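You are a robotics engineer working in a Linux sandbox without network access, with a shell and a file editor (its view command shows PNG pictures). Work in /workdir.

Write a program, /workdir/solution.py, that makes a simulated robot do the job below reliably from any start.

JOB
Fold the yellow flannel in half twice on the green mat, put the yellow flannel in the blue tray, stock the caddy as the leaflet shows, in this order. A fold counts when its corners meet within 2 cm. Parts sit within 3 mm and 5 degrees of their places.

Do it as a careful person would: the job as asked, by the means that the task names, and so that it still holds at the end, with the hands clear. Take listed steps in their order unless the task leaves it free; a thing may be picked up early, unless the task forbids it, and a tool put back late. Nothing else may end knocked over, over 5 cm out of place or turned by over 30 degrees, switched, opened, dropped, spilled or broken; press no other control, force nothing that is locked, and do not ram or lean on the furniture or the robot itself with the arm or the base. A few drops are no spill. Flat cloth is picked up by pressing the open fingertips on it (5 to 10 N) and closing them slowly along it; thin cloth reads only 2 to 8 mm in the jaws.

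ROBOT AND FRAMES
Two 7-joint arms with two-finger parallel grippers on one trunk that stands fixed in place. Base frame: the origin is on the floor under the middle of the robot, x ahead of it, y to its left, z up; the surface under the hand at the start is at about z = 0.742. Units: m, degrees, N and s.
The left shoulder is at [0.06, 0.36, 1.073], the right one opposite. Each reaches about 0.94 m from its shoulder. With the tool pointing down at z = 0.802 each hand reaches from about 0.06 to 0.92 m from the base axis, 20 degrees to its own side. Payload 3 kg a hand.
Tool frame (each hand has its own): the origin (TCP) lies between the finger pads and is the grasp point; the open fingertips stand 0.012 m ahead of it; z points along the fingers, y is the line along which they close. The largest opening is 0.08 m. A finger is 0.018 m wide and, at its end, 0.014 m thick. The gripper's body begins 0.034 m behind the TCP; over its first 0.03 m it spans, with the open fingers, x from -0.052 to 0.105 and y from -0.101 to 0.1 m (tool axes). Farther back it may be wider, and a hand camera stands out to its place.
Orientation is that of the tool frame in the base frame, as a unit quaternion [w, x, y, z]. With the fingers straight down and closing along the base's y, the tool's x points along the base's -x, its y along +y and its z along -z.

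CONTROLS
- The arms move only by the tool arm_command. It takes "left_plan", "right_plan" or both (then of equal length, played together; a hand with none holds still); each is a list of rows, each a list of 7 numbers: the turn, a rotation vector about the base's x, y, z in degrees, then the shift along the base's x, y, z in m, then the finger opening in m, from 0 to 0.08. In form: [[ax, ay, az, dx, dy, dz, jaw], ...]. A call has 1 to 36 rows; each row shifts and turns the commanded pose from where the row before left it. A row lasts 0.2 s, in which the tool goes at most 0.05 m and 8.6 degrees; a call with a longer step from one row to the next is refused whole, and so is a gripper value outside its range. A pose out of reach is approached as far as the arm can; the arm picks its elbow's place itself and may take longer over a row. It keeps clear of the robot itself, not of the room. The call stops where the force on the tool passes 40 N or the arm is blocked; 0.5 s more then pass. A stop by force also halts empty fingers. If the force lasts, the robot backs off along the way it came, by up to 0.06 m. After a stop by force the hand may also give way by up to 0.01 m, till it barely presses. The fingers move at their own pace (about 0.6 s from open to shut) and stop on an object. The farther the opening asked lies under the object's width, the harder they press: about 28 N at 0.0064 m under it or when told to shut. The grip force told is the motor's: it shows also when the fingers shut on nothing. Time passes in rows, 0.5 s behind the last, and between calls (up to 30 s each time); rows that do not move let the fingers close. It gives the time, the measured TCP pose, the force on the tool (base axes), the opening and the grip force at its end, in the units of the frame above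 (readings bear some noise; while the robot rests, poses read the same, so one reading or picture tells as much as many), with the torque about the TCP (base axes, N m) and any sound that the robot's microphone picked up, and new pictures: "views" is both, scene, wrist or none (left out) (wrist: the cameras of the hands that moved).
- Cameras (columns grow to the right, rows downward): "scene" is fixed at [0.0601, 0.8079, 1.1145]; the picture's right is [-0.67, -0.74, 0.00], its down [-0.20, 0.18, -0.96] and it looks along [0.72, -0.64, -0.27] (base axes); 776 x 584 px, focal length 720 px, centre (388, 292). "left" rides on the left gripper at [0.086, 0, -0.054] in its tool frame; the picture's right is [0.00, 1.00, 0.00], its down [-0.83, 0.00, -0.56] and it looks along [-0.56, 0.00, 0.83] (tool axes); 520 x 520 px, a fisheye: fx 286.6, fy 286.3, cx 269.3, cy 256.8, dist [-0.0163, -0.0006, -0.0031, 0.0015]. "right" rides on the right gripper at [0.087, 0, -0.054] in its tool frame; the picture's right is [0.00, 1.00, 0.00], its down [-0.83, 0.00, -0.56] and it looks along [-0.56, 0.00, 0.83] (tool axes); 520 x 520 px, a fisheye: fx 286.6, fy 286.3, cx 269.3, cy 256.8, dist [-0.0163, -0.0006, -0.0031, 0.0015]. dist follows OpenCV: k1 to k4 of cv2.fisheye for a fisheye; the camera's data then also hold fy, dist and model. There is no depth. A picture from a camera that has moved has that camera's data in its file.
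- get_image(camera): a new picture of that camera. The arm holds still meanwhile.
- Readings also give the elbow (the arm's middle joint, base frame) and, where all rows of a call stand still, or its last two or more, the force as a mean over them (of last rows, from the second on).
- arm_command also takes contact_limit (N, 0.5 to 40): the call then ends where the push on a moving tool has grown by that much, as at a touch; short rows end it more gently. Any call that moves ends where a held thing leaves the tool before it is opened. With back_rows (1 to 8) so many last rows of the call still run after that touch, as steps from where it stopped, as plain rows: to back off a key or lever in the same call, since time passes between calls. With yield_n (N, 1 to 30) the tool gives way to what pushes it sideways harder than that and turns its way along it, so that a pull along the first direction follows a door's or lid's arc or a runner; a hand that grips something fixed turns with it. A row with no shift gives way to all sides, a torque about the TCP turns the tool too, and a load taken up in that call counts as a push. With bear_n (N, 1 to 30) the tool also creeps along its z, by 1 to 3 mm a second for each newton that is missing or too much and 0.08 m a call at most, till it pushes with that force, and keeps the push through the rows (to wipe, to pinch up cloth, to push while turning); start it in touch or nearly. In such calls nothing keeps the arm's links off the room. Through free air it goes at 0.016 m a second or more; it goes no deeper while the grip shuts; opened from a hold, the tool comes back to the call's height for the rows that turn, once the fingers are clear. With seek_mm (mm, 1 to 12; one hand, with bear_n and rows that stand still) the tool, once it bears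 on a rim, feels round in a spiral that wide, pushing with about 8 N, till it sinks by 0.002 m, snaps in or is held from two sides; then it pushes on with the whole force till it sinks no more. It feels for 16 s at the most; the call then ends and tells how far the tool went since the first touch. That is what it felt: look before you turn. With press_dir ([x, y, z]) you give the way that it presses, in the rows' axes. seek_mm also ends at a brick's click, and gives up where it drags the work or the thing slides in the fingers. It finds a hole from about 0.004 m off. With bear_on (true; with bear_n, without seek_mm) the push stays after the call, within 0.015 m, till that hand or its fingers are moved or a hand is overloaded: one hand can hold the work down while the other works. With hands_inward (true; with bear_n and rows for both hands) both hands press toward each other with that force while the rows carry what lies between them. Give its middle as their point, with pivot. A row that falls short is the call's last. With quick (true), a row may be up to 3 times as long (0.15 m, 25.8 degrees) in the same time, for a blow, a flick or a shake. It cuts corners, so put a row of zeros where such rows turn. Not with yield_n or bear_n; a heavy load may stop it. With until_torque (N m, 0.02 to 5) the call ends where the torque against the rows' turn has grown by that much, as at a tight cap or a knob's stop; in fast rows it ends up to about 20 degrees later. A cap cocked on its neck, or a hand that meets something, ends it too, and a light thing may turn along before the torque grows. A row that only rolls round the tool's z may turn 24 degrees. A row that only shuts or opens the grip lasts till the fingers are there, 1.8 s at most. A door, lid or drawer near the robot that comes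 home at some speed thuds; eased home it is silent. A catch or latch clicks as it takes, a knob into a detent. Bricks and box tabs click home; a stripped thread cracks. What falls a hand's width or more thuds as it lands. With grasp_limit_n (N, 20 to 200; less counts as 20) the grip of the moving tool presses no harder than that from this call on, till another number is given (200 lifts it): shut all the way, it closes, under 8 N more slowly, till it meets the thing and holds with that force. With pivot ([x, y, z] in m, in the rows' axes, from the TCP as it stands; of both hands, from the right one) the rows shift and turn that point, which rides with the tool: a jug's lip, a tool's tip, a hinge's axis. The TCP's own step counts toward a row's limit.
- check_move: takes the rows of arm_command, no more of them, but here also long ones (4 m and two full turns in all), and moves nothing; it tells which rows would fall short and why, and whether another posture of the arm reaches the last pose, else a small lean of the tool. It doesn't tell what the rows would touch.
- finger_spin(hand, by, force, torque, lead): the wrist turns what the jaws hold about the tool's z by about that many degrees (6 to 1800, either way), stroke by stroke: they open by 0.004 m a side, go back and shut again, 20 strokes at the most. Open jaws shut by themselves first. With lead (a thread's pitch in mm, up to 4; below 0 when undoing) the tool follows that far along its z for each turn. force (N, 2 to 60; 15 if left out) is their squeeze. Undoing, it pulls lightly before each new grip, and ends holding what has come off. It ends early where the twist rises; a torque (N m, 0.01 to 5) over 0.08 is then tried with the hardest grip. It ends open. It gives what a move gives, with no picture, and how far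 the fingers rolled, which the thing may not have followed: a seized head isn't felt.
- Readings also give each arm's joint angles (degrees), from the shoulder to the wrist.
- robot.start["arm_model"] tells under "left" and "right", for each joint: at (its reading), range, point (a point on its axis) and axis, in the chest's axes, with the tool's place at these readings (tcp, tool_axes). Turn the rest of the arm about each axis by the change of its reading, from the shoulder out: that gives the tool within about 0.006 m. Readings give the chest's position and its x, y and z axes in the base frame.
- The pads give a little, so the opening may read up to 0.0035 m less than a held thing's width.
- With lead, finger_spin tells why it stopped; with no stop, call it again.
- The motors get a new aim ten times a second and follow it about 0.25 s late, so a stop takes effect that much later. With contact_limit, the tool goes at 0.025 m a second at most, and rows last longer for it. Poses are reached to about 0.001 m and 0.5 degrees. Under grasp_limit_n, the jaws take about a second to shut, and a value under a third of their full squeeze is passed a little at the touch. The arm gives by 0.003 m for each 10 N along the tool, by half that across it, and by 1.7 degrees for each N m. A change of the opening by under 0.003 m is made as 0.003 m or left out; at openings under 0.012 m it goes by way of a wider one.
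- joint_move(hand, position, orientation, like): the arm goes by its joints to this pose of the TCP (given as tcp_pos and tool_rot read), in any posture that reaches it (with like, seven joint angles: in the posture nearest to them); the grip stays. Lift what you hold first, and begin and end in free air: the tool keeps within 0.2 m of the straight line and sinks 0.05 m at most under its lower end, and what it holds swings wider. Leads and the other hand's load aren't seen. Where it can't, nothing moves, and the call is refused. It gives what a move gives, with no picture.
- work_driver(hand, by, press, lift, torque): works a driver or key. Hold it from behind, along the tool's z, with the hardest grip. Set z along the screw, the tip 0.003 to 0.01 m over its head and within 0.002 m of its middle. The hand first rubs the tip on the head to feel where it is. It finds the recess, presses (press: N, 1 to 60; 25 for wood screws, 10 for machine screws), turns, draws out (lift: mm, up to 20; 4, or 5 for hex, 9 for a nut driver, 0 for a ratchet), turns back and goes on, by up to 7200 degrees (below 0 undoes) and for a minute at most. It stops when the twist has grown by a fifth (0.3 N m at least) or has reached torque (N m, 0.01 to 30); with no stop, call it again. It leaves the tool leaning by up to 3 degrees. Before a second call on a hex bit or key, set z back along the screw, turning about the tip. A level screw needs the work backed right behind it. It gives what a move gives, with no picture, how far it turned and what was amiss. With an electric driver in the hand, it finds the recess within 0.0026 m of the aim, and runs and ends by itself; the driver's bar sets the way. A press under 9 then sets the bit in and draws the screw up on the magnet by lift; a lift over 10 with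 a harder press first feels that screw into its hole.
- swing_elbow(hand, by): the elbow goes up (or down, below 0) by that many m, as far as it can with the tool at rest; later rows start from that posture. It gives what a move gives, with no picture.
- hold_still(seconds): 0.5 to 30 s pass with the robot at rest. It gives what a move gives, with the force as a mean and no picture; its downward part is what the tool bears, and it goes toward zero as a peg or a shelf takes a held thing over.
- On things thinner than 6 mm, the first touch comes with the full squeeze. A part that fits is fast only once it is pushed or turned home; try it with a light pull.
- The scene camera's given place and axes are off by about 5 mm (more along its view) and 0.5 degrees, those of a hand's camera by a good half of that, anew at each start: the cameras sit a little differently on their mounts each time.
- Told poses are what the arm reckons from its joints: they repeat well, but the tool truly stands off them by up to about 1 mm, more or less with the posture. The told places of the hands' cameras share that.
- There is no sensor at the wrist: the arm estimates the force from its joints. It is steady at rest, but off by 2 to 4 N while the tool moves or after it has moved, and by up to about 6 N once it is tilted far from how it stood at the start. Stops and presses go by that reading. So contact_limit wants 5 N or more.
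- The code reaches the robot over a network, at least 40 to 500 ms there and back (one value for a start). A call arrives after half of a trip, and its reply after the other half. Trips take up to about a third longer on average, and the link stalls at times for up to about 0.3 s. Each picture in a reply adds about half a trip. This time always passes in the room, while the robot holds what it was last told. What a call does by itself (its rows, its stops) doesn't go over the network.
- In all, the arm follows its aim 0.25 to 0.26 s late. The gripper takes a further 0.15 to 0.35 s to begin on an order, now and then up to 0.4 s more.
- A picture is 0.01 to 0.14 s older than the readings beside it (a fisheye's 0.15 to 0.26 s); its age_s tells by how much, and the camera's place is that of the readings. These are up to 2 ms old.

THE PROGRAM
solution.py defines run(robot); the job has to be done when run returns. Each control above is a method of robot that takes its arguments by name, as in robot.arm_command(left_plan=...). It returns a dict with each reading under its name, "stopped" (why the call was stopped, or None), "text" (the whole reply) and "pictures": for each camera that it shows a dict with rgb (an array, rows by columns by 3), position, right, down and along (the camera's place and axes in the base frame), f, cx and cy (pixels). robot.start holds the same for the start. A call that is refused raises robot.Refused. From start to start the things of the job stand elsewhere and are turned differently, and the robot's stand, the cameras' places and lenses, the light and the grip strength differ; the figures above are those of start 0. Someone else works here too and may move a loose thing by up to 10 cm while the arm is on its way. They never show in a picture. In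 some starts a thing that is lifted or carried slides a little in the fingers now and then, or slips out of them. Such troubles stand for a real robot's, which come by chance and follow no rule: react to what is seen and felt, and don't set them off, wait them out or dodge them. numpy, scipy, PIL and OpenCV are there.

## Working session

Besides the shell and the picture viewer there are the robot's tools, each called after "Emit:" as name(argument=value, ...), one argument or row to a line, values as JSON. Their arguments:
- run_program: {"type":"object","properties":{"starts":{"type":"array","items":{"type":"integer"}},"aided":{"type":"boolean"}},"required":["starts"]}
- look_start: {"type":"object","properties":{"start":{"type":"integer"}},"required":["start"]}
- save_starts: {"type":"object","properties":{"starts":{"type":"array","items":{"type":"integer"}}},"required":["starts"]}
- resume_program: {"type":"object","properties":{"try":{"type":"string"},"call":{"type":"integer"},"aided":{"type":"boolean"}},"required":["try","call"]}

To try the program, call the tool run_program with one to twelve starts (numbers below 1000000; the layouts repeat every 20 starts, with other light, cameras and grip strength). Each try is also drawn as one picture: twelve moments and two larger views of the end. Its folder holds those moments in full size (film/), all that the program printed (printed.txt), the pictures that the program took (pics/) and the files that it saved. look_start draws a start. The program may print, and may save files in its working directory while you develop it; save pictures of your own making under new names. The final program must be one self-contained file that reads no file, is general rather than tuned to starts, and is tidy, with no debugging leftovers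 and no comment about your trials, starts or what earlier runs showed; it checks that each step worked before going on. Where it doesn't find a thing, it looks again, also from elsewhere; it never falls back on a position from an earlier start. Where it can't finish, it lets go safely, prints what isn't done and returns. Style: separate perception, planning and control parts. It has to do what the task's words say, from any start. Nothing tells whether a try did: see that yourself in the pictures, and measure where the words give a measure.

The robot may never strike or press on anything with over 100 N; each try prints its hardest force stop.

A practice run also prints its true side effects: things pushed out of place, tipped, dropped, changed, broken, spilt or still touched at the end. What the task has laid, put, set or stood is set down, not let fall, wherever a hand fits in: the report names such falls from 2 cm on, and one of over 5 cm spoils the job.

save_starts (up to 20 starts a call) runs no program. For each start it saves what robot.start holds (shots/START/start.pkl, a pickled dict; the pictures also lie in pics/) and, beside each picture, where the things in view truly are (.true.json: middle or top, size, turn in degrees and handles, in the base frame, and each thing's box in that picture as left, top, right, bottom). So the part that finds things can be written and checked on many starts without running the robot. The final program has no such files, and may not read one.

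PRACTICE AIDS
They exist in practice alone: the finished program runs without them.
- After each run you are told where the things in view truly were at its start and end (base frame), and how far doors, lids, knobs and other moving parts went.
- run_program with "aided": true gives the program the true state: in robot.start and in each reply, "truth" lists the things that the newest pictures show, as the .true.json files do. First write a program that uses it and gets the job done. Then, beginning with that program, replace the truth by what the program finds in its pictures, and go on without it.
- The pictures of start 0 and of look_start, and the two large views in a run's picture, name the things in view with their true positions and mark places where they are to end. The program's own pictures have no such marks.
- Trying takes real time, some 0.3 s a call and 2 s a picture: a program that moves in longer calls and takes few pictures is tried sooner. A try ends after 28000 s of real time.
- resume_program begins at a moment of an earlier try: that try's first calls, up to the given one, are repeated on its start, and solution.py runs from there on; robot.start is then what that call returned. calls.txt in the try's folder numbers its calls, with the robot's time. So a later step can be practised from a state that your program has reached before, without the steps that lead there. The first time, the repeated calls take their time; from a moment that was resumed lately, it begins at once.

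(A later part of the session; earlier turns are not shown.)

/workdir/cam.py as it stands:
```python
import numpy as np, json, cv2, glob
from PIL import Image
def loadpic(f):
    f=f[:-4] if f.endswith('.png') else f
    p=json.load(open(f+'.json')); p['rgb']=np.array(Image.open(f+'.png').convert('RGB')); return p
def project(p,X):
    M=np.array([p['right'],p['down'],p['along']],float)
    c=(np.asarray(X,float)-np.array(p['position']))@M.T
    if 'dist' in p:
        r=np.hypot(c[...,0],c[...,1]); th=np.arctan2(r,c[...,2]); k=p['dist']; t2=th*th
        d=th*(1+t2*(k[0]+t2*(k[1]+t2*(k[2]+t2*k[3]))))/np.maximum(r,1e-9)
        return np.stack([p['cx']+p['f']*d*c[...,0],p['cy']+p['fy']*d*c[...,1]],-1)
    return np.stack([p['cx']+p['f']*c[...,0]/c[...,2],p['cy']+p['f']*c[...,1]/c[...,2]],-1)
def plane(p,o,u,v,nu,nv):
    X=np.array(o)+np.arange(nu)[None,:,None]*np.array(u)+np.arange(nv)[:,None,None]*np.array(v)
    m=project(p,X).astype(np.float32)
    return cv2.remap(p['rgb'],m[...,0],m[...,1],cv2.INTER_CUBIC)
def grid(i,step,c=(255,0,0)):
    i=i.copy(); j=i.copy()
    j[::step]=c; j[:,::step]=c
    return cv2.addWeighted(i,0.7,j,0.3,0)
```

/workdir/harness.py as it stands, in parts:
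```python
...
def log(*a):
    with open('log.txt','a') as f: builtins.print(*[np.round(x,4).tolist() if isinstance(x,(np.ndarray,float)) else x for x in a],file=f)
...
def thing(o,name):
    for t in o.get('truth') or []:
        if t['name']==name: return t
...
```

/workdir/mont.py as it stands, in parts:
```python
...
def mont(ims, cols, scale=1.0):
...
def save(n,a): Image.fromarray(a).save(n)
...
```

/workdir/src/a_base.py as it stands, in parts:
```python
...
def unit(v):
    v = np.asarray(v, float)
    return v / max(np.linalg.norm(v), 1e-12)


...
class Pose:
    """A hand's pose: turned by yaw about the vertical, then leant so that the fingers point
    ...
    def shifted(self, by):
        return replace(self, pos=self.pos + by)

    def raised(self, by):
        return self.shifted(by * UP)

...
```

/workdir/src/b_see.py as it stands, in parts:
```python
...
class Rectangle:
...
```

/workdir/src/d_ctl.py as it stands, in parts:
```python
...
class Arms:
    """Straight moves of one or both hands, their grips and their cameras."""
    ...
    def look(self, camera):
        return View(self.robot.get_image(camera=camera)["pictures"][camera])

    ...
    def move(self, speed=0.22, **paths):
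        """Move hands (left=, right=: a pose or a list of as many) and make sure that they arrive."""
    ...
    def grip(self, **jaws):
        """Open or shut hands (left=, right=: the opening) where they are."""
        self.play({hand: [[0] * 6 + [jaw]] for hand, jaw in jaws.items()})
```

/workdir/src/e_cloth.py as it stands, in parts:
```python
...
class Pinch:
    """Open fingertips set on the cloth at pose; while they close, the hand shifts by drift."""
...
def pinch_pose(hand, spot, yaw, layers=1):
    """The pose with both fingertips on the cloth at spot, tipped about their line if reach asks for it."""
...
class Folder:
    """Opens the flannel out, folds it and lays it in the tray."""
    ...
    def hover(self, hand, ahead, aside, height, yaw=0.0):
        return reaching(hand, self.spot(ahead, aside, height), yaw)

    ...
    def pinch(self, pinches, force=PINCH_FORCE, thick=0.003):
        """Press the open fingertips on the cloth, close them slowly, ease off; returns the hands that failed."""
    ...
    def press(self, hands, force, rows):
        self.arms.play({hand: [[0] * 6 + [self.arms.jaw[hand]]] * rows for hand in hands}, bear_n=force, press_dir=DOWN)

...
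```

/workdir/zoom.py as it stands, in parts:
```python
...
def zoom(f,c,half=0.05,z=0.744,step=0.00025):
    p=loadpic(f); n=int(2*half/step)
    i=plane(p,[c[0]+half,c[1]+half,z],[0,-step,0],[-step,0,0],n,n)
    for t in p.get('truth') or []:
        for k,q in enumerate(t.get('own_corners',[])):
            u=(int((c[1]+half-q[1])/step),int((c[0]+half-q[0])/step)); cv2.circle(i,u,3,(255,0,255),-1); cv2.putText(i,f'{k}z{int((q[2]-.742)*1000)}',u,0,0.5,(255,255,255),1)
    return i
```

```bash
cd /workdir; ls runs/018_start16; cat runs/018_start16/calls.txt | tail -45 | cut -c1-150; cat zoom.py view.py lg.sh
```

```text
c007_right.json
c007_right.png
c009_scene.json
c009_scene.png
c011_scene.json
c011_scene.png
c015_right.json
c015_right.png
c021_right.json
c021_right.png
c023_scene.json
c023_scene.png
c025_scene.json
c025_scene.png
c027_scene.json
c027_scene.png
c031_right.json
c031_right.png
calls.txt
film
film.png
log.txt
pics
printed.txt
sol_used.py
solution.py
top015.png
top031.png
81 163.2 s get_image
82 167.5 s arm_command
83 169.3 s arm_command
84 171.1 s arm_command
85 172.7 s arm_command
86 181.7 s arm_command
87 183.7 s arm_command
88 186.7 s arm_command
89 186.9 s get_image
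90 190.8 s arm_command
91 190.9 s get_image
92 192.4 s arm_command
93 193.7 s arm_command
94 197.1 s arm_command
95 200.1 s arm_command
96 201.8 s arm_command
97 203.4 s arm_command
98 205.2 s arm_command
99 207.3 s arm_command
100 209.5 s arm_command
101 209.6 s get_image
102 213.1 s arm_command
103 213.2 s get_image
104 216.2 s arm_command
105 216.2 s get_image
106 218.0 s arm_command
107 219.2 s arm_command
108 222.2 s arm_command
109 222.3 s get_image
110 224.9 s arm_command
111 226.3 s arm_command
112 228.1 s arm_command
113 230.2 s arm_command
114 232.3 s arm_command
115 232.4 s get_image
116 235.2 s arm_command
117 235.3 s get_image
118 238.8 s arm_command
119 238.9 s get_image
120 243.4 s arm_command
121 243.5 s get_image
122 244.9 s arm_command
123 245.9 s arm_command
124 249.5 s arm_command
125 249.6 s get_image
from cam import *; from mont import *
import sys
def zoom(f,c,half=0.05,z=0.744,step=0.00025):
    p=loadpic(f); n=int(2*half/step)
    i=plane(p,[c[0]+half,c[1]+half,z],[0,-step,0],[-step,0,0],n,n)
    for t in p.get('truth') or []:
        for k,q in enumerate(t.get('own_corners',[])):
            u=(int((c[1]+half-q[1])/step),int((c[0]+half-q[0])/step)); cv2.circle(i,u,3,(255,0,255),-1); cv2.putText(i,f'{k}z{int((q[2]-.742)*1000)}',u,0,0.5,(255,255,255),1)
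    return i
from zoom import *
import glob,sys
d=glob.glob(f'runs/{sys.argv[1]}*')[0]+'/'
ims=[]
for f in sorted(glob.glob(d+'c[0-9]*.png')):
    n=f.split('/')[-1][1:4]; i=np.array(Image.open(f))
    if glob.glob(d+f'top{n}.png'): i=np.array(Image.open(d+f'top{n}.png'))[:440,20:]
    elif 'scene' in f: i=cv2.resize(i[230:450,420:690],None,fx=2,fy=2,interpolation=cv2.INTER_CUBIC)
    else: i=i[20:460]
    i=i.copy(); cv2.putText(i,n,(5,22),0,0.8,(255,0,255),2); ims.append(i)
save('v/a.png',mont(ims,int(sys.argv[2]),float(sys.argv[3])))
#!/bin/bash
cut -c1-${2:-250} /workdir/runs/$1*/log.txt | sed -E "s/, 'press_dir.*\]\}/}/; s/ r=[0-9]+//; s/\{'camera': (.*)\}/\1/; s/, /,/g"
```

```bash
cd /workdir; cat > /tmp/a.py <<'E'
import sys; sys.path.insert(0,'/workdir')
from zoom import *
d='runs/018_start16/'
ims=[zoom(d+'c015_right.json'.replace('.json','.png'),(0.667,-0.06),0.11,0.744,0.0004), zoom(d+'c031_right.png',(0.667,-0.14),0.11,0.744,0.0004)]
for n in('009','011'):
    i=np.array(Image.open(d+f'c{n}_scene.png')); ims.append(cv2.resize(i[270:420,480:630],(550,550),interpolation=cv2.INTER_CUBIC))
save('v/a.png',mont(ims,2,1))
E
python3 /tmp/a.py
```

```text
(no output)
```

View /workdir/v/a.png

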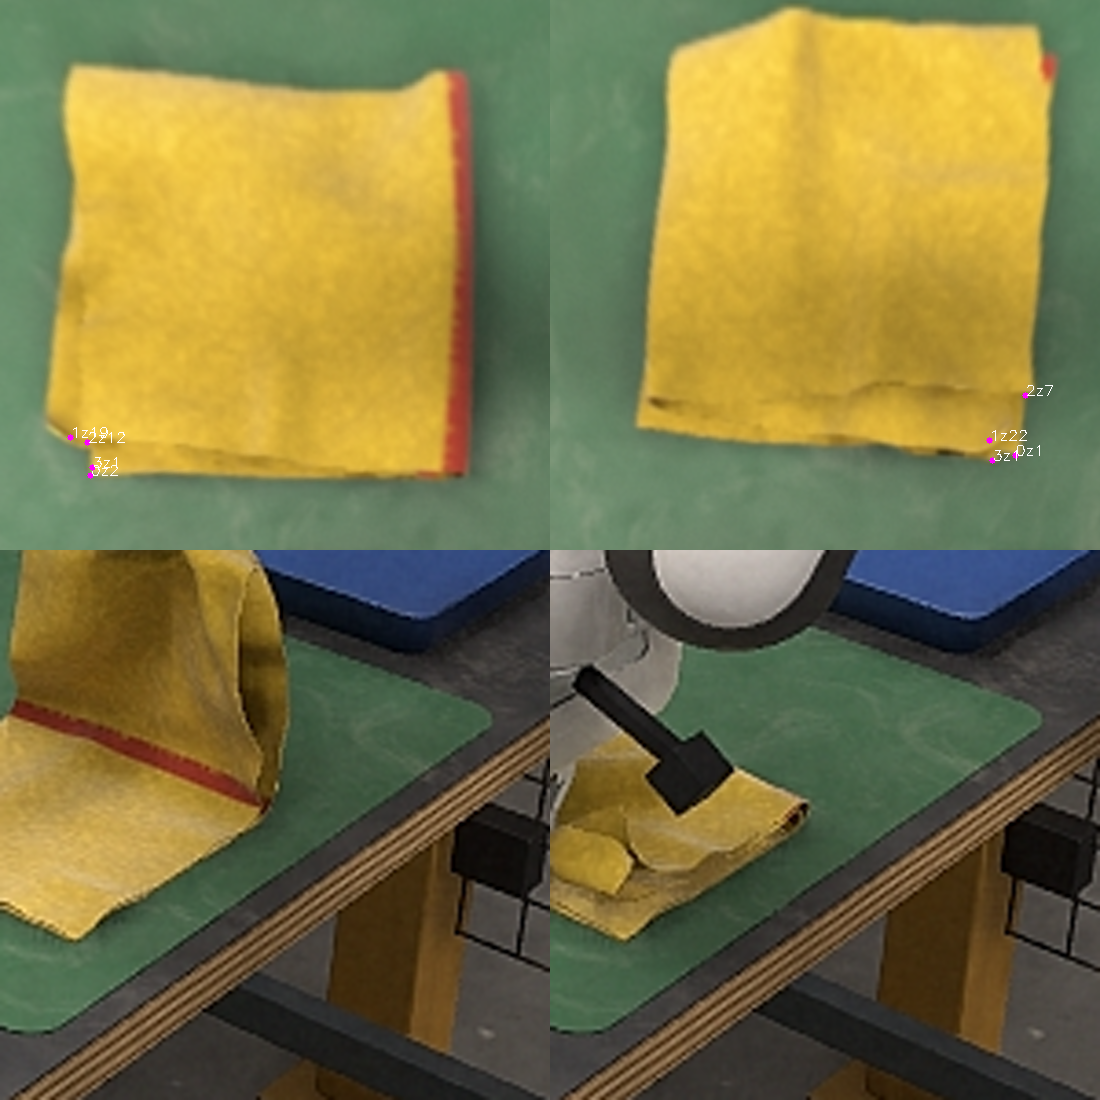

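```bash
cd /workdir; for r in 015 018; do echo == $r; ./lg.sh $r 330 | grep -E "get_image" ; done; ./lg.sh 018 200 | grep -v get_image | head -50
```

```text
== 015
== 018
[1] move t=200.1   l:[0.4516,0.449,1.0506] F[-0.9,1.2,0.3] w0.0801 g0.0
[2] move t=201.8   r:[0.667,-0.2881,0.836] F[-0.5,1.7,-1.3] w0.0801 g0.1
[3] pinch>move t=203.4   r:[0.6671,-0.2881,0.759] F[0.5,0.6,0.4] w0.0322 g0.2
[4] pinch>press t=205.2 {'bear_n': 9.0}  r:[0.6673,-0.288,0.7563] F[-3.6,1.1,9.6] w0.032 g0.0
share right -0.1449
[5] pinch t=207.3 {'bear_n': 9.0}  r:[0.6684,-0.2751,0.7569] F[-0.6,-6.7,8.5] w0.0029 g34.3
[6] pinch t=209.5   r:[0.6665,-0.2715,0.7654] F[0.2,0.3,-1.9] w0.0029 g33.7
failed []
[7] look t= 'right'  [[0.588,0.014,0.744],[0.614,-0.29,0.746],[0.616,-0.3,0.743],[0.59,0.013,0.743]] 0.47
[8] move t=213.1   r:[0.668,-0.1455,0.8859] F[-2.0,0.5,-0.6] w0.0029 g33.9
[9] look t= 'scene'  [[0.588,0.014,0.744],[0.616,-0.159,0.866],[0.643,-0.193,0.865],[0.59,0.013,0.743]] 0.29
[10] move t=216.2   r:[0.6669,-0.008,0.7643] F[-0.1,0.0,1.3] w0.0029 g33.6
[11] look t= 'scene'  [[0.587,0.014,0.744],[0.61,-0.02,0.764],[0.621,-0.026,0.788],[0.59,0.013,0.743]] 0.25
[12] grip t=218.0   r:[0.6669,-0.0084,0.7642] F[-0.3,0.4,1.3] w0.02 g0.0
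[13] move t=219.2   r:[0.6665,0.0298,0.7639] F[0.8,0.0,0.7] w0.02 g0.1
[14] move t=222.2   r:[0.6333,-0.1441,0.9816] F[-0.7,1.2,1.5] w0.0801 g0.0
[15] see>look t= 'right'  [[0.587,0.014,0.744],[0.602,0.022,0.761],[0.6,0.015,0.754],[0.59,0.013,0.743]] 0.26
spine -0.138
[16] move t=224.9   r:[0.6667,-0.1283,0.8361] F[-0.8,1.8,1.7] w0.0801 g0.1
[17] pinch>move t=226.3   r:[0.6669,-0.1283,0.7595] F[-1.8,1.6,1.0] w0.032 g0.1
[18] pinch>press t=228.1 {'bear_n': 9.0}  r:[0.6672,-0.1285,0.7574] F[-2.6,0.8,7.7] w0.032 g0.4
share right 0.5797
[19] pinch t=230.2 {'bear_n': 9.0}  r:[0.6692,-0.1151,0.7577] F[1.9,-6.2,8.4] w0.0034 g33.9
[20] pinch t=232.3   r:[0.6663,-0.1126,0.7662] F[0.5,0.2,0.1] w0.0031 g33.7
failed []
[21] look t= 'right'  [[0.587,0.016,0.744],[0.603,0.024,0.761],[0.598,0.016,0.754],[0.59,0.013,0.743]] 0.24
[22] move t=235.2   r:[0.6671,-0.0574,0.9318] F[0.2,1.6,0.1] w0.0031 g34.0
[23] look t= 'scene'  [[0.612,-0.074,0.767],[0.605,-0.03,0.78],[0.595,-0.035,0.795],[0.619,-0.081,0.771]] 0.09
[24] move t=238.8   r:[0.613,-0.1453,0.9321] F[-0.5,1.4,0.3] w0.0031 g34.0
[25] look t= 'scene'  [[0.639,-0.178,0.765],[0.601,-0.2,0.776],[0.598,-0.216,0.794],[0.644,-0.164,0.77]] 0.09
[26] move t=243.4   r:[0.7425,-0.1452,0.7667] F[-2.2,1.5,0.0] w0.0031 g33.4
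[27] look t= 'scene'  [[0.595,-0.216,0.743],[0.601,-0.205,0.764],[0.616,-0.221,0.749],[0.593,-0.207,0.743]] 0.24
[28] grip t=244.9   r:[0.7424,-0.1451,0.7669] F[-2.3,2.4,-0.1] w0.0252 g0.0
[29] move t=245.9   r:[0.7778,-0.1446,0.7696] F[-1.3,0.8,-0.3] w0.0252 g0.0
[30] move t=249.5   r:[0.6333,-0.1451,0.9816] F[-0.2,0.6,-0.9] w0.0798 g0.0
[31] see>look t= 'right'  [[0.595,-0.216,0.743],[0.601,-0.206,0.764],[0.619,-0.22,0.749],[0.593,-0.207,0.743]] 0.25
```

```bash
cd /workdir; for r in 014 015 016 017; do echo == $r; ./lg.sh $r 330 | grep -E "look" ; done; python3 view.py 015 3 0.8
```

```text
== 014
[7] see>look t= 'left'  [[0.594,0.024,0.743],[0.587,-0.286,0.743],[0.708,-0.29,0.83],[0.712,0.004,0.836]] 0.46
[8] see>look t= 'right'  [[0.594,0.024,0.743],[0.587,-0.286,0.743],[0.707,-0.29,0.83],[0.712,0.004,0.835]] 0.46
[9] look t= 'scene'  [[0.594,0.024,0.743],[0.587,-0.286,0.743],[0.707,-0.29,0.83],[0.712,0.004,0.836]] 0.45
[11] look t= 'scene'  [[0.594,0.024,0.743],[0.588,-0.287,0.743],[0.616,-0.277,0.764],[0.628,0.01,0.744]] 0.41
[16] see>look t= 'right'  [[0.594,0.024,0.743],[0.587,-0.288,0.743],[0.571,-0.268,0.743],[0.588,0.012,0.743]] 0.43
== 015
[4] see>look t= 'right'  [[0.609,0.03,0.743],[0.593,-0.285,0.743],[0.8,-0.292,0.745],[0.822,0.005,0.745]] 0.82
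[12] look t= 'scene'  [[0.541,0.019,0.781],[0.545,-0.282,0.781],[0.551,-0.297,0.776],[0.551,-0.001,0.788]] 0.11
[14] look t= 'scene'  [[0.591,0.02,0.743],[0.589,-0.293,0.743],[0.591,-0.302,0.743],[0.59,0.013,0.743]] 0.47
[18] see>look t= 'right'  [[0.591,0.02,0.743],[0.589,-0.293,0.743],[0.591,-0.302,0.743],[0.59,0.013,0.743]] 0.5
[24] look t= 'right'  [[0.593,-0.007,0.746],[0.591,-0.266,0.744],[0.591,-0.302,0.743],[0.59,0.013,0.743]] 0.45
[26] look t= 'scene'  [[0.573,-0.21,0.785],[0.599,-0.201,0.79],[0.718,-0.185,0.743],[0.683,-0.042,0.743]] 0.17
[28] look t= 'scene'  [[0.614,-0.232,0.743],[0.611,-0.215,0.747],[0.667,-0.115,0.743],[0.64,-0.054,0.749]] 0.26
[32] see>look t= 'right'  [[0.614,-0.233,0.743],[0.611,-0.215,0.747],[0.667,-0.115,0.743],[0.64,-0.054,0.749]] 0.29
== 016
[8] look t= 'right'  [[0.607,0.007,0.745],[0.601,-0.281,0.745],[0.6,-0.302,0.743],[0.601,0.012,0.743]] 0.47
[9] look t= 'scene'  [[0.607,0.007,0.745],[0.601,-0.281,0.745],[0.6,-0.302,0.743],[0.601,0.012,0.743]] 0.47
[12] look t= 'right'  [[0.607,0.007,0.745],[0.601,-0.281,0.745],[0.6,-0.302,0.743],[0.601,0.013,0.743]] 0.47
[17] look t= 'right'  [[0.6,-0.009,0.746],[0.598,-0.263,0.744],[0.6,-0.301,0.743],[0.601,0.012,0.743]] 0.47
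[19] look t= 'scene'  [[0.597,-0.125,0.802],[0.614,-0.126,0.807],[0.66,-0.26,0.743],[0.687,-0.036,0.743]] 0.17
[21] look t= 'scene'  [[0.621,-0.195,0.786],[0.614,-0.205,0.792],[0.674,-0.242,0.743],[0.687,-0.036,0.743]] 0.17
[23] look t= 'scene'  [[0.622,-0.226,0.743],[0.62,-0.212,0.747],[0.669,-0.221,0.743],[0.688,-0.059,0.748]] 0.22
[27] see>look t= 'right'  [[0.622,-0.227,0.743],[0.62,-0.212,0.746],[0.669,-0.221,0.743],[0.688,-0.059,0.747]] 0.24
== 017
[6] look t= 'right'  [[0.589,0.013,0.744],[0.608,-0.293,0.745],[0.609,-0.298,0.743],[0.59,0.013,0.743]] 0.47
[8] look t= 'right'  [[0.589,0.013,0.744],[0.625,-0.279,0.755],[0.628,-0.285,0.743],[0.59,0.013,0.743]] 0.45
[13] look t= 'right'  [[0.589,0.013,0.744],[0.604,-0.287,0.743],[0.622,-0.293,0.744],[0.59,0.013,0.743]] 0.48
[19] look t= 'right'  [[0.592,0.011,0.745],[0.604,-0.287,0.743],[0.622,-0.292,0.744],[0.593,0.014,0.743]] 0.44
[21] look t= 'right'  [[0.592,0.011,0.745],[0.604,-0.287,0.743],[0.622,-0.292,0.744],[0.593,0.014,0.743]] 0.43
[26] look t= 'right'  [[0.592,0.012,0.745],[0.604,-0.287,0.743],[0.622,-0.292,0.744],[0.593,0.014,0.743]] 0.45
[32] look t= 'right'  [[0.603,-0.006,0.744],[0.601,-0.282,0.743],[0.619,-0.288,0.745],[0.604,-0.002,0.743]] 0.4
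[34] look t= 'right'  [[0.605,-0.014,0.768],[0.601,-0.28,0.744],[0.618,-0.287,0.744],[0.611,-0.017,0.759]] 0.39
[39] look t= 'right'  [[0.596,0.005,0.746],[0.6,-0.279,0.745],[0.618,-0.287,0.744],[0.602,-0.017,0.744]] 0.43
```

View /workdir/v/a.png

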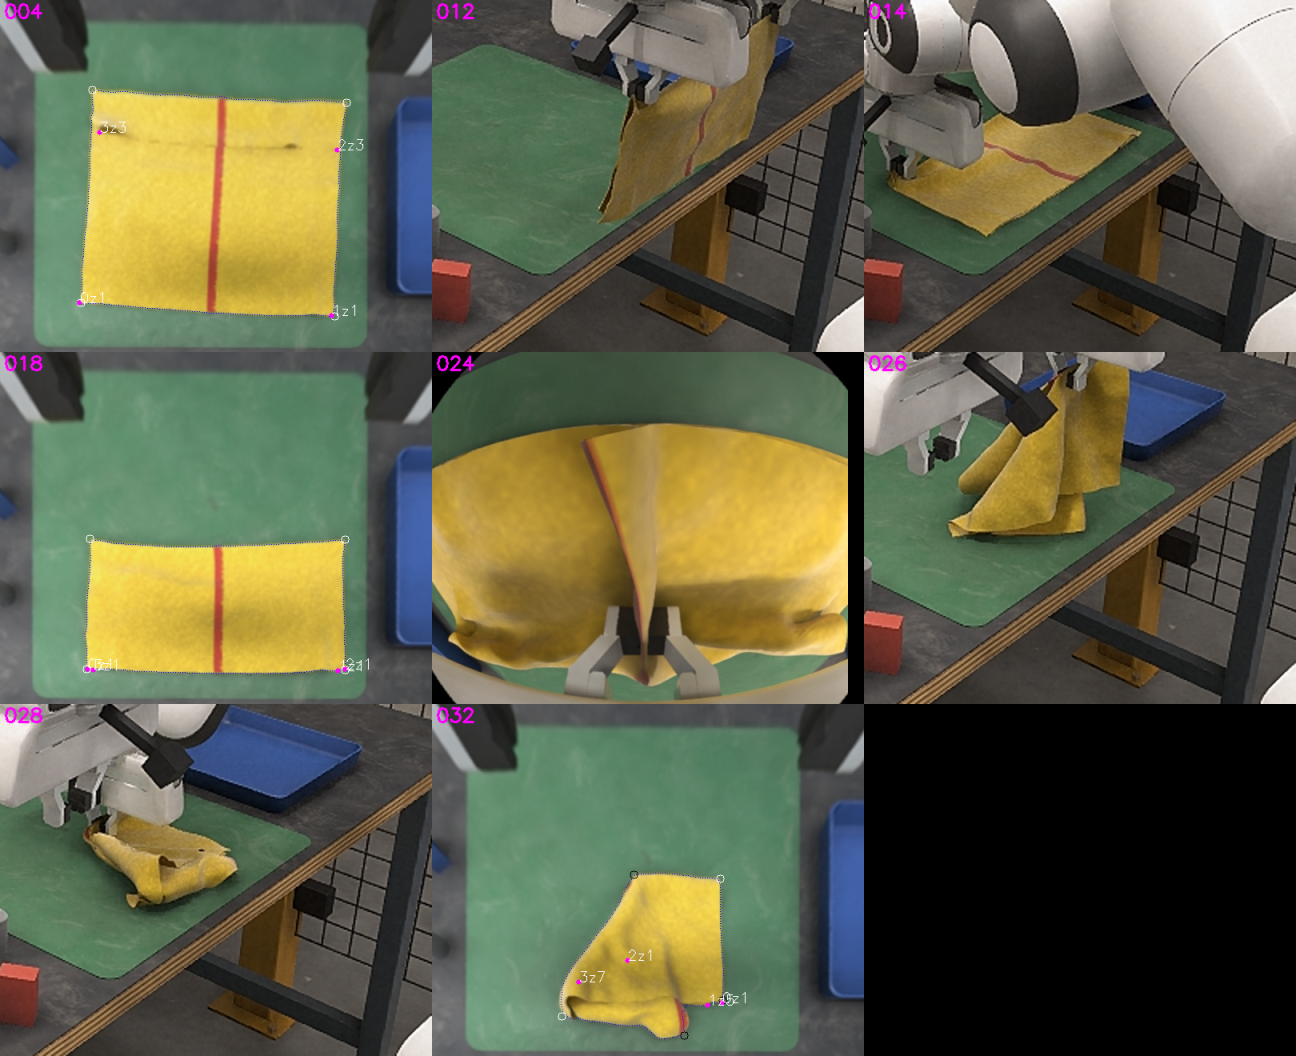

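```bash
cd /workdir; cat >> harness.py <<'E'
def variant(n):
    import os
    for k in range(n):
        try: os.mkdir(f'/workdir/v/lock{k}'); log('variant',k,time.strftime('%X')); return k
        except FileExistsError: pass
    return 0
E
rm -rf v/lock*; cat > solution.py <<'E'
import sys; sys.path.insert(0,'/workdir')
import harness, numpy as np, time
from harness import log
from dataclasses import replace
def f(m,p):
    V=harness.variant(3)
    A=m.Arms(p); mat=m.Rectangle(np.array([0.758,-0.12]),np.array([0.41,0.42]),0); F=m.Folder(A,mat)
    def survey(y=0):
        A.jaw['right']=0.08
        A.move(right=[A.pose('right').raised(0.06),F.hover('right',0.08,y,0.17)])
        return F.see('right')
    def scoop(edge,inward,yaw,jaw=0.032,out=0.006,drift=0.5):
        edge=np.array(edge); inward=np.array(inward,float)
        pose=m.pinch_pose('right',edge+(jaw/2-out)*inward,yaw,1)
        pose=replace(pose,lean=pose.lean+1.8*inward)
        P={'right':m.Pinch(pose,jaw,jaw*drift*inward)}
        A.move(right=pose.raised(0.08))
        log('failed',F.pinch(P))
        A.look('right')
    A.move(left=m.Pose(np.array([0.45,0.45,1.05])))
    X=[0.64,0.667,0.667][V]
    scoop((X,-0.298),(0,1),0,jaw=[0.032,0.024,0.032][V])
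    Q=lambda y,h,l=0:m.Pose(np.array([X,y,0.742+h]),0,np.array([0,l]))
    if V==2:
        A.move(speed=0.12,right=[Q(-0.25,0.07,15),Q(-0.145,0.145,0),Q(-0.06,0.1,-20),Q(-0.01,0.045,-22),Q(0.0,0.03,-22)]); A.look('scene')
        A.grip(right=0.025)
        A.move(speed=0.1,right=Q(0.05,0.04,-22))
    else:
        A.move(speed=0.12,right=[Q(-0.25,0.07),Q(-0.145,0.145),Q(-0.06,0.09),Q(-0.01,0.03),Q(-0.008,0.022)]); A.look('scene')
        A.grip(right=0.02)
        A.move(speed=0.1,right=Q(0.03,0.019))
    fl=survey(0.08); A.look('scene')
    c=np.array(harness.thing(p.last,'yellow flannel')['own_corners']); top=c[np.argmax(c[:,2])]
    P=m.Pose(np.array([top[0]+0.008,top[1]-0.008,0.742+0.017]))
    A.jaw['right']=0.012
    A.move(right=[P.raised(0.06),P]); F.press(['right'],4,4)
    survey(0.08); log(time.strftime('%X'))
def run(robot): harness.run(robot,f)
E
```

```text
(no output)
```

Emit:
resume_program(
  try="015_start16",
  call=94,
  aided=true,
)

```text
start 16: the program ran to its end; ended at 224 s after 18 calls; force stops 0; side effects: none; picture: runs/019_start16/film.png
truly, at the start (base frame, m): yellow flannel middle [0.71, -0.179, 0.763], its own corners [[0.667, -0.08, 0.743], [0.755, -0.17, 0.743], [0.656, -0.277, 0.743], [0.766, -0.172, 0.773]], 20% lying open; green mat top [0.758, -0.12, 0.742], turned -90.0 degrees; tray top [0.728, -0.46, 0.744], turned -90.0 degrees; polishing caddy middle [0.844, 0.282, 0.756], turned -105.0 degrees; polish bottle middle [0.718, 0.316, 0.783], turned -35.0 degrees; large felt bob middle [0.679, 0.244, 0.771], turned -51.0 degrees; small felt bob middle [0.682, 0.125, 0.773], turned 137.0 degrees; compound bar middle [0.593, 0.26, 0.767], turned -9.0 degrees; compound bar middle [0.585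, 0.2, 0.767], turned 28.0 degrees; compound bar middle [0.796, 0.129, 0.767], turned -141.0 degrees; blue tray middle [0.728, -0.46, 0.755], turned -90.0 degrees
truly, at the end (base frame, m): yellow flannel middle [0.662, -0.052, 0.746], its own corners [[0.587, 0.016, 0.744], [0.598, 0.031, 0.754], [0.594, 0.029, 0.754], [0.59, 0.013, 0.743]], 26% lying open; green mat top [0.758, -0.12, 0.742], turned -90.0 degrees; tray top [0.728, -0.46, 0.744], turned -90.0 degrees; polishing caddy middle [0.844, 0.282, 0.756], turned -105.0 degrees; polish bottle middle [0.718, 0.316, 0.783], turned -35.0 degrees; large felt bob middle [0.679, 0.244, 0.771], turned -51.0 degrees; small felt bob middle [0.682, 0.125, 0.773], turned 137.0 degrees; compound bar middle [0.593, 0.26, 0.767], turned -9.0 degrees; compound bar middle [0.585, 0.2, 0.767], turned 28.0 degrees; compound bar middle [0.796, 0.129, 0.767], turned -141.0 degrees; blue tray middle [0.728, -0.46, 0.755], turned -90.0 degrees
```

Emit:
resume_program(
  try="015_start16",
  call=94,
  aided=true,
)

```text
start 16: the program ran to its end; ended at 230 s after 21 calls; force stops 0; side effects: none; picture: runs/020_start16/film.png
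truly, at the start (base frame, m): yellow flannel middle [0.71, -0.179, 0.763], its own corners [[0.667, -0.08, 0.743], [0.755, -0.17, 0.743], [0.656, -0.277, 0.743], [0.766, -0.172, 0.773]], 20% lying open; green mat top [0.758, -0.12, 0.742], turned -90.0 degrees; tray top [0.728, -0.46, 0.744], turned -90.0 degrees; polishing caddy middle [0.844, 0.282, 0.756], turned -105.0 degrees; polish bottle middle [0.718, 0.316, 0.783], turned -35.0 degrees; large felt bob middle [0.679, 0.244, 0.771], turned -51.0 degrees; small felt bob middle [0.682, 0.125, 0.773], turned 137.0 degrees; compound bar middle [0.593, 0.26, 0.767], turned -9.0 degrees; compound bar middle [0.585, 0.2, 0.767], turned 28.0 degrees; compound bar middle [0.796, 0.129, 0.767], turned -141.0 degrees; blue tray middle [0.728, -0.46, 0.755], turned -90.0 degrees
truly, at the end (base frame, m): yellow flannel middle [0.654, -0.071, 0.749], its own corners [[0.589, 0.018, 0.744], [0.599, 0.029, 0.755], [0.561, -0.156, 0.746], [0.59, 0.013, 0.743]], 29% lying open; green mat top [0.758, -0.12, 0.742], turned -90.0 degrees; tray top [0.728, -0.46, 0.744], turned -90.0 degrees; polishing caddy middle [0.844, 0.282, 0.756], turned -105.0 degrees; polish bottle middle [0.718, 0.316, 0.783], turned -35.0 degrees; large felt bob middle [0.679, 0.244, 0.771], turned -51.0 degrees; small felt bob middle [0.682, 0.125, 0.773], turned 137.0 degrees; compound bar middle [0.593, 0.26, 0.767], turned -9.0 degrees; compound bar middle [0.585, 0.2, 0.767], turned 28.0 degrees; compound bar middle [0.796, 0.129, 0.767], turned -141.0 degrees; blue tray middle [0.728, -0.46, 0.755], turned -90.0 degrees
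```

Emit:
resume_program(
  try="015_start16",
  call=94,
  aided=true,
)

```text
start 16: the program ran to its end; ended at 226 s after 18 calls; force stops 0; side effects: none; picture: runs/021_start16/film.png
truly, at the start (base frame, m): yellow flannel middle [0.71, -0.179, 0.763], its own corners [[0.667, -0.08, 0.743], [0.755, -0.17, 0.743], [0.656, -0.277, 0.743], [0.766, -0.172, 0.773]], 20% lying open; green mat top [0.758, -0.12, 0.742], turned -90.0 degrees; tray top [0.728, -0.46, 0.744], turned -90.0 degrees; polishing caddy middle [0.844, 0.282, 0.756], turned -105.0 degrees; polish bottle middle [0.718, 0.316, 0.783], turned -35.0 degrees; large felt bob middle [0.679, 0.244, 0.771], turned -51.0 degrees; small felt bob middle [0.682, 0.125, 0.773], turned 137.0 degrees; compound bar middle [0.593, 0.26, 0.767], turned -9.0 degrees; compound bar middle [0.585, 0.2, 0.767], turned 28.0 degrees; compound bar middle [0.796, 0.129, 0.767], turned -141.0 degrees; blue tray middle [0.728, -0.46, 0.755], turned -90.0 degrees
truly, at the end (base frame, m): yellow flannel middle [0.664, -0.058, 0.748], its own corners [[0.587, 0.015, 0.744], [0.608, 0.004, 0.753], [0.609, 0.006, 0.76], [0.59, 0.013, 0.743]], 25% lying open; green mat top [0.758, -0.12, 0.742], turned -90.0 degrees; tray top [0.728, -0.46, 0.744], turned -90.0 degrees; polishing caddy middle [0.844, 0.282, 0.756], turned -105.0 degrees; polish bottle middle [0.718, 0.316, 0.783], turned -35.0 degrees; large felt bob middle [0.679, 0.244, 0.771], turned -51.0 degrees; small felt bob middle [0.688, 0.167, 0.773], turned 136.0 degrees; compound bar middle [0.593, 0.26, 0.767], turned -9.0 degrees; compound bar middle [0.585, 0.2, 0.767], turned 28.0 degrees; compound bar middle [0.796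, 0.129, 0.767], turned -141.0 degrees; blue tray middle [0.728, -0.46, 0.755], turned -90.0 degrees
```

```bash
cd /workdir; for r in 019 020 021; do echo == $r; ./lg.sh $r 330 | grep -E "look|variant|^[0-9]" ; done
```

```text
== 019
variant 0 23:30:45
[7] look t= 'right'  [[0.588,0.015,0.744],[0.616,-0.28,0.78],[0.609,-0.28,0.772],[0.59,0.013,0.743]] 0.47
[9] look t= 'scene'  [[0.587,0.016,0.744],[0.611,-0.01,0.776],[0.611,-0.016,0.773],[0.59,0.013,0.743]] 0.24
[13] see>look t= 'right'  [[0.587,0.016,0.744],[0.601,0.03,0.757],[0.595,0.029,0.76],[0.59,0.013,0.743]] 0.26
[14] look t= 'scene'  [[0.587,0.016,0.744],[0.601,0.03,0.757],[0.595,0.029,0.76],[0.59,0.013,0.743]] 0.26
[18] see>look t= 'right'  [[0.587,0.016,0.744],[0.598,0.031,0.754],[0.594,0.029,0.754],[0.59,0.013,0.743]] 0.26
23:32:44
== 020
variant 1 23:33:42
[10] look t= 'right'  [[0.589,0.016,0.744],[0.593,-0.293,0.744],[0.595,-0.302,0.743],[0.59,0.013,0.743]] 0.5
[12] look t= 'scene'  [[0.589,0.016,0.744],[0.6,-0.012,0.771],[0.554,-0.18,0.743],[0.59,0.013,0.743]] 0.31
[16] see>look t= 'right'  [[0.589,0.018,0.744],[0.601,0.028,0.76],[0.561,-0.156,0.746],[0.59,0.013,0.743]] 0.29
[17] look t= 'scene'  [[0.589,0.018,0.744],[0.601,0.028,0.76],[0.561,-0.156,0.746],[0.59,0.013,0.743]] 0.29
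[21] see>look t= 'right'  [[0.589,0.018,0.744],[0.599,0.029,0.755],[0.561,-0.156,0.746],[0.59,0.013,0.743]] 0.29
23:36:12
== 021
variant 2 23:37:06
[7] look t= 'right'  [[0.588,0.014,0.744],[0.613,-0.291,0.743],[0.617,-0.3,0.743],[0.59,0.013,0.743]] 0.47
[9] look t= 'scene'  [[0.588,0.015,0.744],[0.609,-0.012,0.764],[0.614,-0.018,0.789],[0.59,0.013,0.743]] 0.24
[13] see>look t= 'right'  [[0.588,0.015,0.744],[0.611,-0.009,0.768],[0.612,0.001,0.784],[0.59,0.013,0.743]] 0.24
[14] look t= 'scene'  [[0.588,0.015,0.744],[0.611,-0.009,0.768],[0.612,0.001,0.784],[0.59,0.013,0.743]] 0.24
[18] see>look t= 'right'  [[0.587,0.015,0.744],[0.608,0.004,0.753],[0.609,0.006,0.76],[0.59,0.013,0.743]] 0.25
23:39:00
```

```bash
cd /workdir; cat > /tmp/a.py <<'E'
import sys,glob; sys.path.insert(0,'/workdir')
from zoom import *
ims=[]
for r,ns in(('019',(7,9,13,14,18)),('020',(10,12,16,17,21)),('021',(7,9,13,14,18))):
  for n in ns:
    f=glob.glob(f'runs/{r}*/c{n:03d}*.png')[0]
    i=np.array(Image.open(f))
    if 'scene' in f: i=cv2.resize(i[270:420,440:590],(330,330),interpolation=cv2.INTER_CUBIC)
    elif n==ns[0]: i=cv2.resize(i[130:460,100:430],(330,330))
    else: i=zoom(f,(0.667,-0.06),0.11,0.744,0.22/330)
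    ims.append(i)
save('v/a.png',mont(ims,5,1))
E
python3 /tmp/a.py
```

```text
(no output)
```

View /workdir/v/a.png

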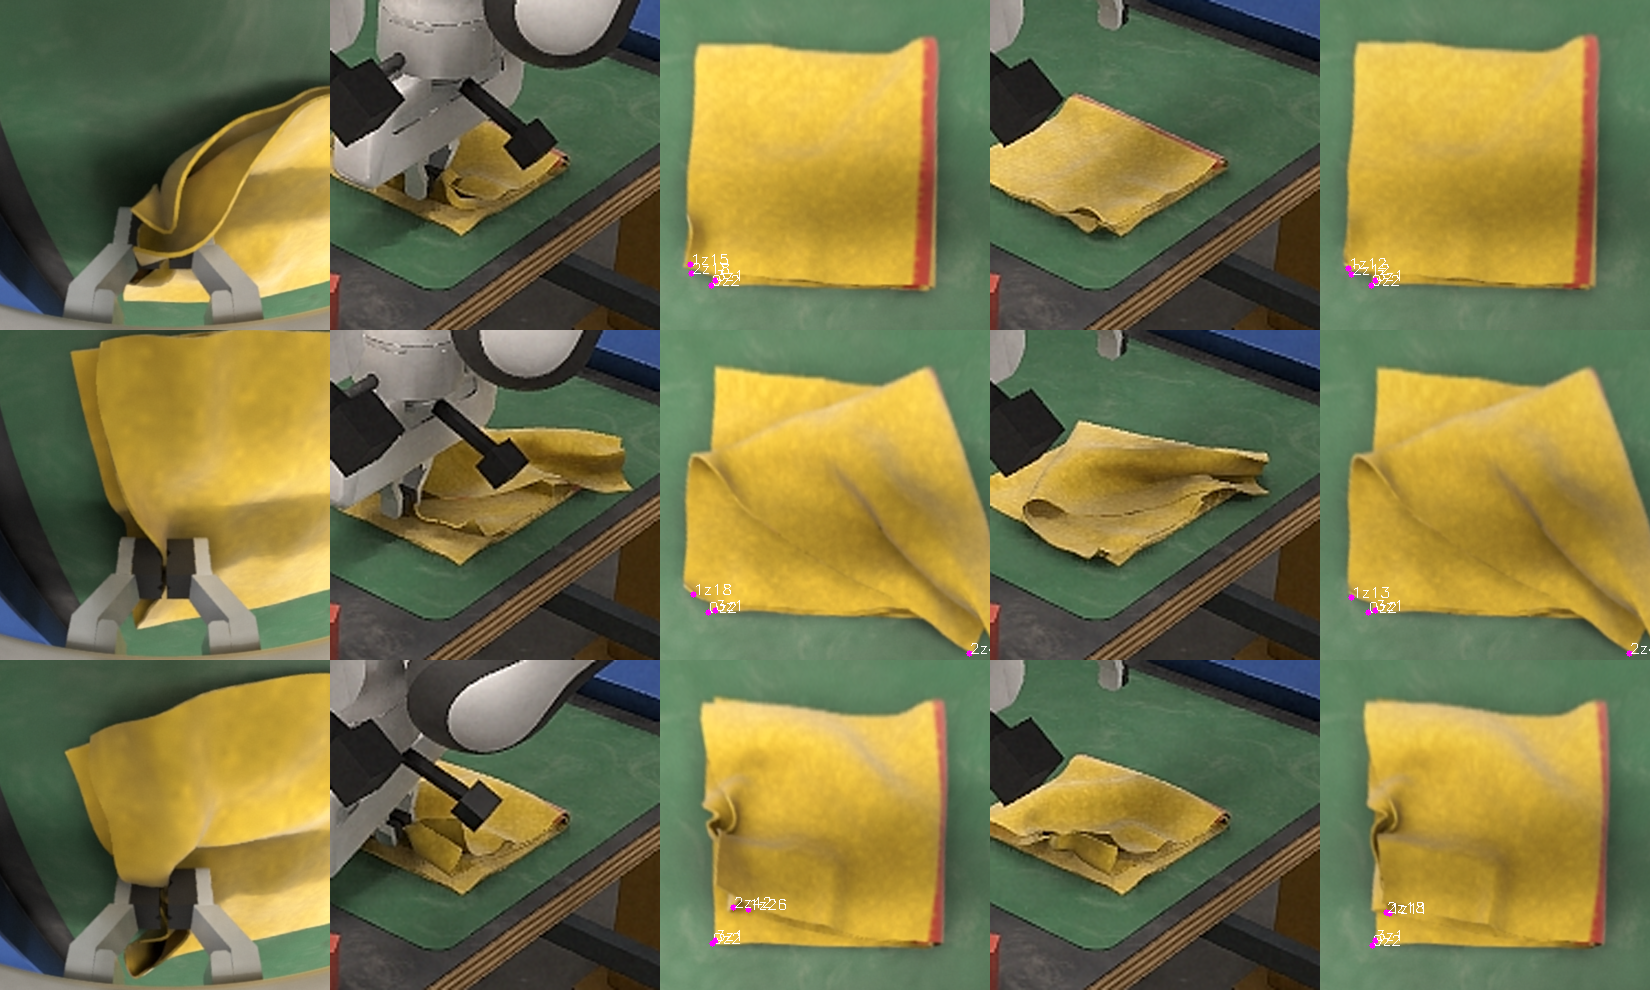

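```bash
cd /workdir; rm -rf v/lock*; cat > solution.py <<'E'
import sys; sys.path.insert(0,'/workdir')
import harness, numpy as np, time
from harness import log
from dataclasses import replace
def f(m,p):
    V=harness.variant(2)
    A=m.Arms(p); mat=m.Rectangle(np.array([0.758,-0.12]),np.array([0.41,0.42]),0); F=m.Folder(A,mat)
    def scoop(h,edge,inward,yaw,jaw=0.032,out=0.008,drift=0.5):
        edge=np.array(edge); inward=np.array(inward,float)
        pose=m.pinch_pose(h,edge+(jaw/2-out)*inward,yaw,1)
        pose=replace(pose,lean=pose.lean+np.degrees(0.0015/(jaw+0.014))*inward)
        return m.Pinch(pose,jaw,jaw*drift*inward)
    J=[(0.046,0.07),(0.03,0.058)][V]
    P={'left':scoop('left',(0.64,0.02),(0,-1),0,J[0]),'right':scoop('right',(0.64,-0.3),(0,1),0,J[1])}
    A.move(**{h:q.pose.raised(0.08) for h,q in P.items()})
    log('failed',F.pinch(P,6))
    A.look('left'); A.look('right')
    A.move(speed=0.08,**{h:A.pose(h).raised(0.05) for h in P})
    A.look('left'); A.look('right')
    A.move(speed=0.08,**{h:A.pose(h).raised(-0.05) for h in P})
    A.grip(left=0.02,right=0.02)
    A.move(speed=0.08,**{h:A.pose(h).shifted(m.at(-m.unit(q.drift)*0.04,0)) for h,q in P.items()})
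    A.jaw['right']=0.08
    A.move(left=[A.pose('left').raised(0.1),m.Pose(np.array([0.45,0.45,1.05]))],right=[A.pose('right').raised(0.1),F.hover('right',0.08,0,0.2)])
    F.see('right')
def run(robot): harness.run(robot,f)
E
```

```text
(no output)
```

Emit:
resume_program(
  try="015_start16",
  call=94,
  aided=true,
)

```text
start 16: the program ran to its end; ended at 220 s after 15 calls; force stops 0; side effects: none; picture: runs/022_start16/film.png
truly, at the start (base frame, m): yellow flannel middle [0.71, -0.179, 0.763], its own corners [[0.667, -0.08, 0.743], [0.755, -0.17, 0.743], [0.656, -0.277, 0.743], [0.766, -0.172, 0.773]], 20% lying open; green mat top [0.758, -0.12, 0.742], turned -90.0 degrees; tray top [0.728, -0.46, 0.744], turned -90.0 degrees; polishing caddy middle [0.844, 0.282, 0.756], turned -105.0 degrees; polish bottle middle [0.718, 0.316, 0.783], turned -35.0 degrees; large felt bob middle [0.679, 0.244, 0.771], turned -51.0 degrees; small felt bob middle [0.682, 0.125, 0.773], turned 137.0 degrees; compound bar middle [0.593, 0.26, 0.767], turned -9.0 degrees; compound bar middle [0.585, 0.2, 0.767], turned 28.0 degrees; compound bar middle [0.796, 0.129, 0.767], turned -141.0 degrees; blue tray middle [0.728, -0.46, 0.755], turned -90.0 degrees
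truly, at the end (base frame, m): yellow flannel middle [0.655, -0.133, 0.749], its own corners [[0.599, 0.028, 0.743], [0.601, -0.262, 0.745], [0.616, -0.276, 0.743], [0.618, -0.01, 0.743]], 42% lying open; green mat top [0.758, -0.12, 0.742], turned -90.0 degrees; tray top [0.728, -0.46, 0.744], turned -90.0 degrees; polishing caddy middle [0.844, 0.282, 0.756], turned -105.0 degrees; polish bottle middle [0.718, 0.316, 0.783], turned -35.0 degrees; large felt bob middle [0.679, 0.244, 0.771], turned -51.0 degrees; small felt bob middle [0.682, 0.125, 0.773], turned 137.0 degrees; compound bar middle [0.593, 0.26, 0.767], turned -9.0 degrees; compound bar middle [0.585, 0.2, 0.767], turned 28.0 degrees; compound bar middle [0.796, 0.129, 0.767], turned -141.0 degrees; blue tray middle [0.728, -0.46, 0.755], turned -90.0 degrees
```

```bash
cd /workdir; ./lg.sh 022 230; python3 view.py 022 5 0.62
```

```text
variant 0 23:43:33
[1] move t=200.1   l:[0.6415,0.0061,0.8366] F[-0.9,1.0,0.3] w0.0801 g0.0 r:[0.64,-0.272,0.8372] F[0.3,1.5,-0.8] w0.0801 g0.1
[2] pinch>move t=202.2   l:[0.639,0.0033,0.7594] F[-0.1,1.1,1.2] w0.046 g0.0 r:[0.64,-0.2729,0.7592] F[0.4,0.8,-0.1] w0.0699 g0.0
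[3] pinch>press t=204.1 {'bear_n': 6}  l:[0.6397,0.0027,0.7549] F[-1.6,1.6,4.5] w0.046 g0.1 r:[0.6402,-0.2731,0.756] F[-0.7,1.2,4.8] w0.0699 g0.1
share left -0.2778
share right -0.3968
[4] pinch t=206.3 {'bear_n': 6}  l:[0.6409,-0.0187,0.7554] F[-0.2,5.8,5.5] w0.0031 g34.3 r:[0.6407,-0.239,0.7567] F[1.0,-3.0,2.6] w0.0057 g4.2
[5] pinch t=208.3   l:[0.6389,-0.0207,0.7653] F[0.3,0.9,-0.7] w0.0031 g34.0 r:[0.6393,-0.2384,0.7674] F[0.4,1.1,-1.2] w0.0039 g33.6
failed []
[6] look t= 'left'  [[0.612,0.003,0.752],[0.605,-0.256,0.758],[0.626,-0.263,0.753],[0.616,-0.012,0.744]] 0.42
[7] look t= 'right'  [[0.613,0.003,0.752],[0.606,-0.256,0.758],[0.626,-0.263,0.753],[0.616,-0.012,0.744]] 0.42
[8] move t=210.3   l:[0.639,-0.0204,0.815] F[-0.5,0.4,-1.2] w0.0031 g33.7 r:[0.6393,-0.2381,0.8175] F[-1.5,0.5,-0.1] w0.0039 g34.5
[9] look t= 'left'  [[0.612,0.003,0.802],[0.603,-0.253,0.808],[0.622,-0.264,0.803],[0.616,-0.011,0.794]] 0.36
[10] look t= 'right'  [[0.612,0.003,0.802],[0.603,-0.253,0.808],[0.622,-0.264,0.803],[0.616,-0.011,0.795]] 0.36
[11] move t=212.5   l:[0.6397,-0.0199,0.7654] F[0.5,1.3,2.5] w0.0031 g34.2 r:[0.6396,-0.2381,0.7674] F[-0.3,0.7,0.6] w0.0039 g34.6
[12] grip t=213.8   l:[0.6394,-0.0198,0.7652] F[0.3,1.2,1.2] w0.02 g0.0 r:[0.6396,-0.2382,0.7674] F[-0.3,0.7,0.8] w0.02 g0.0
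[13] move t=215.1   l:[0.6396,0.0197,0.7659] F[-0.4,-0.4,-0.1] w0.02 g0.1 r:[0.6403,-0.2779,0.7678] F[0.8,1.6,0.8] w0.02 g0.2
[14] move t=219.7   l:[0.4501,0.4498,1.0484] F[-0.3,0.0,-0.7] w0.02 g0.2 r:[0.6322,-0.1448,0.9416] F[-0.9,-0.1,-0.6] w0.0801 g0.1
[15] see>look t= 'right'  [[0.599,0.028,0.743],[0.601,-0.262,0.745],[0.616,-0.276,0.743],[0.618,-0.01,0.743]] 0.42
```

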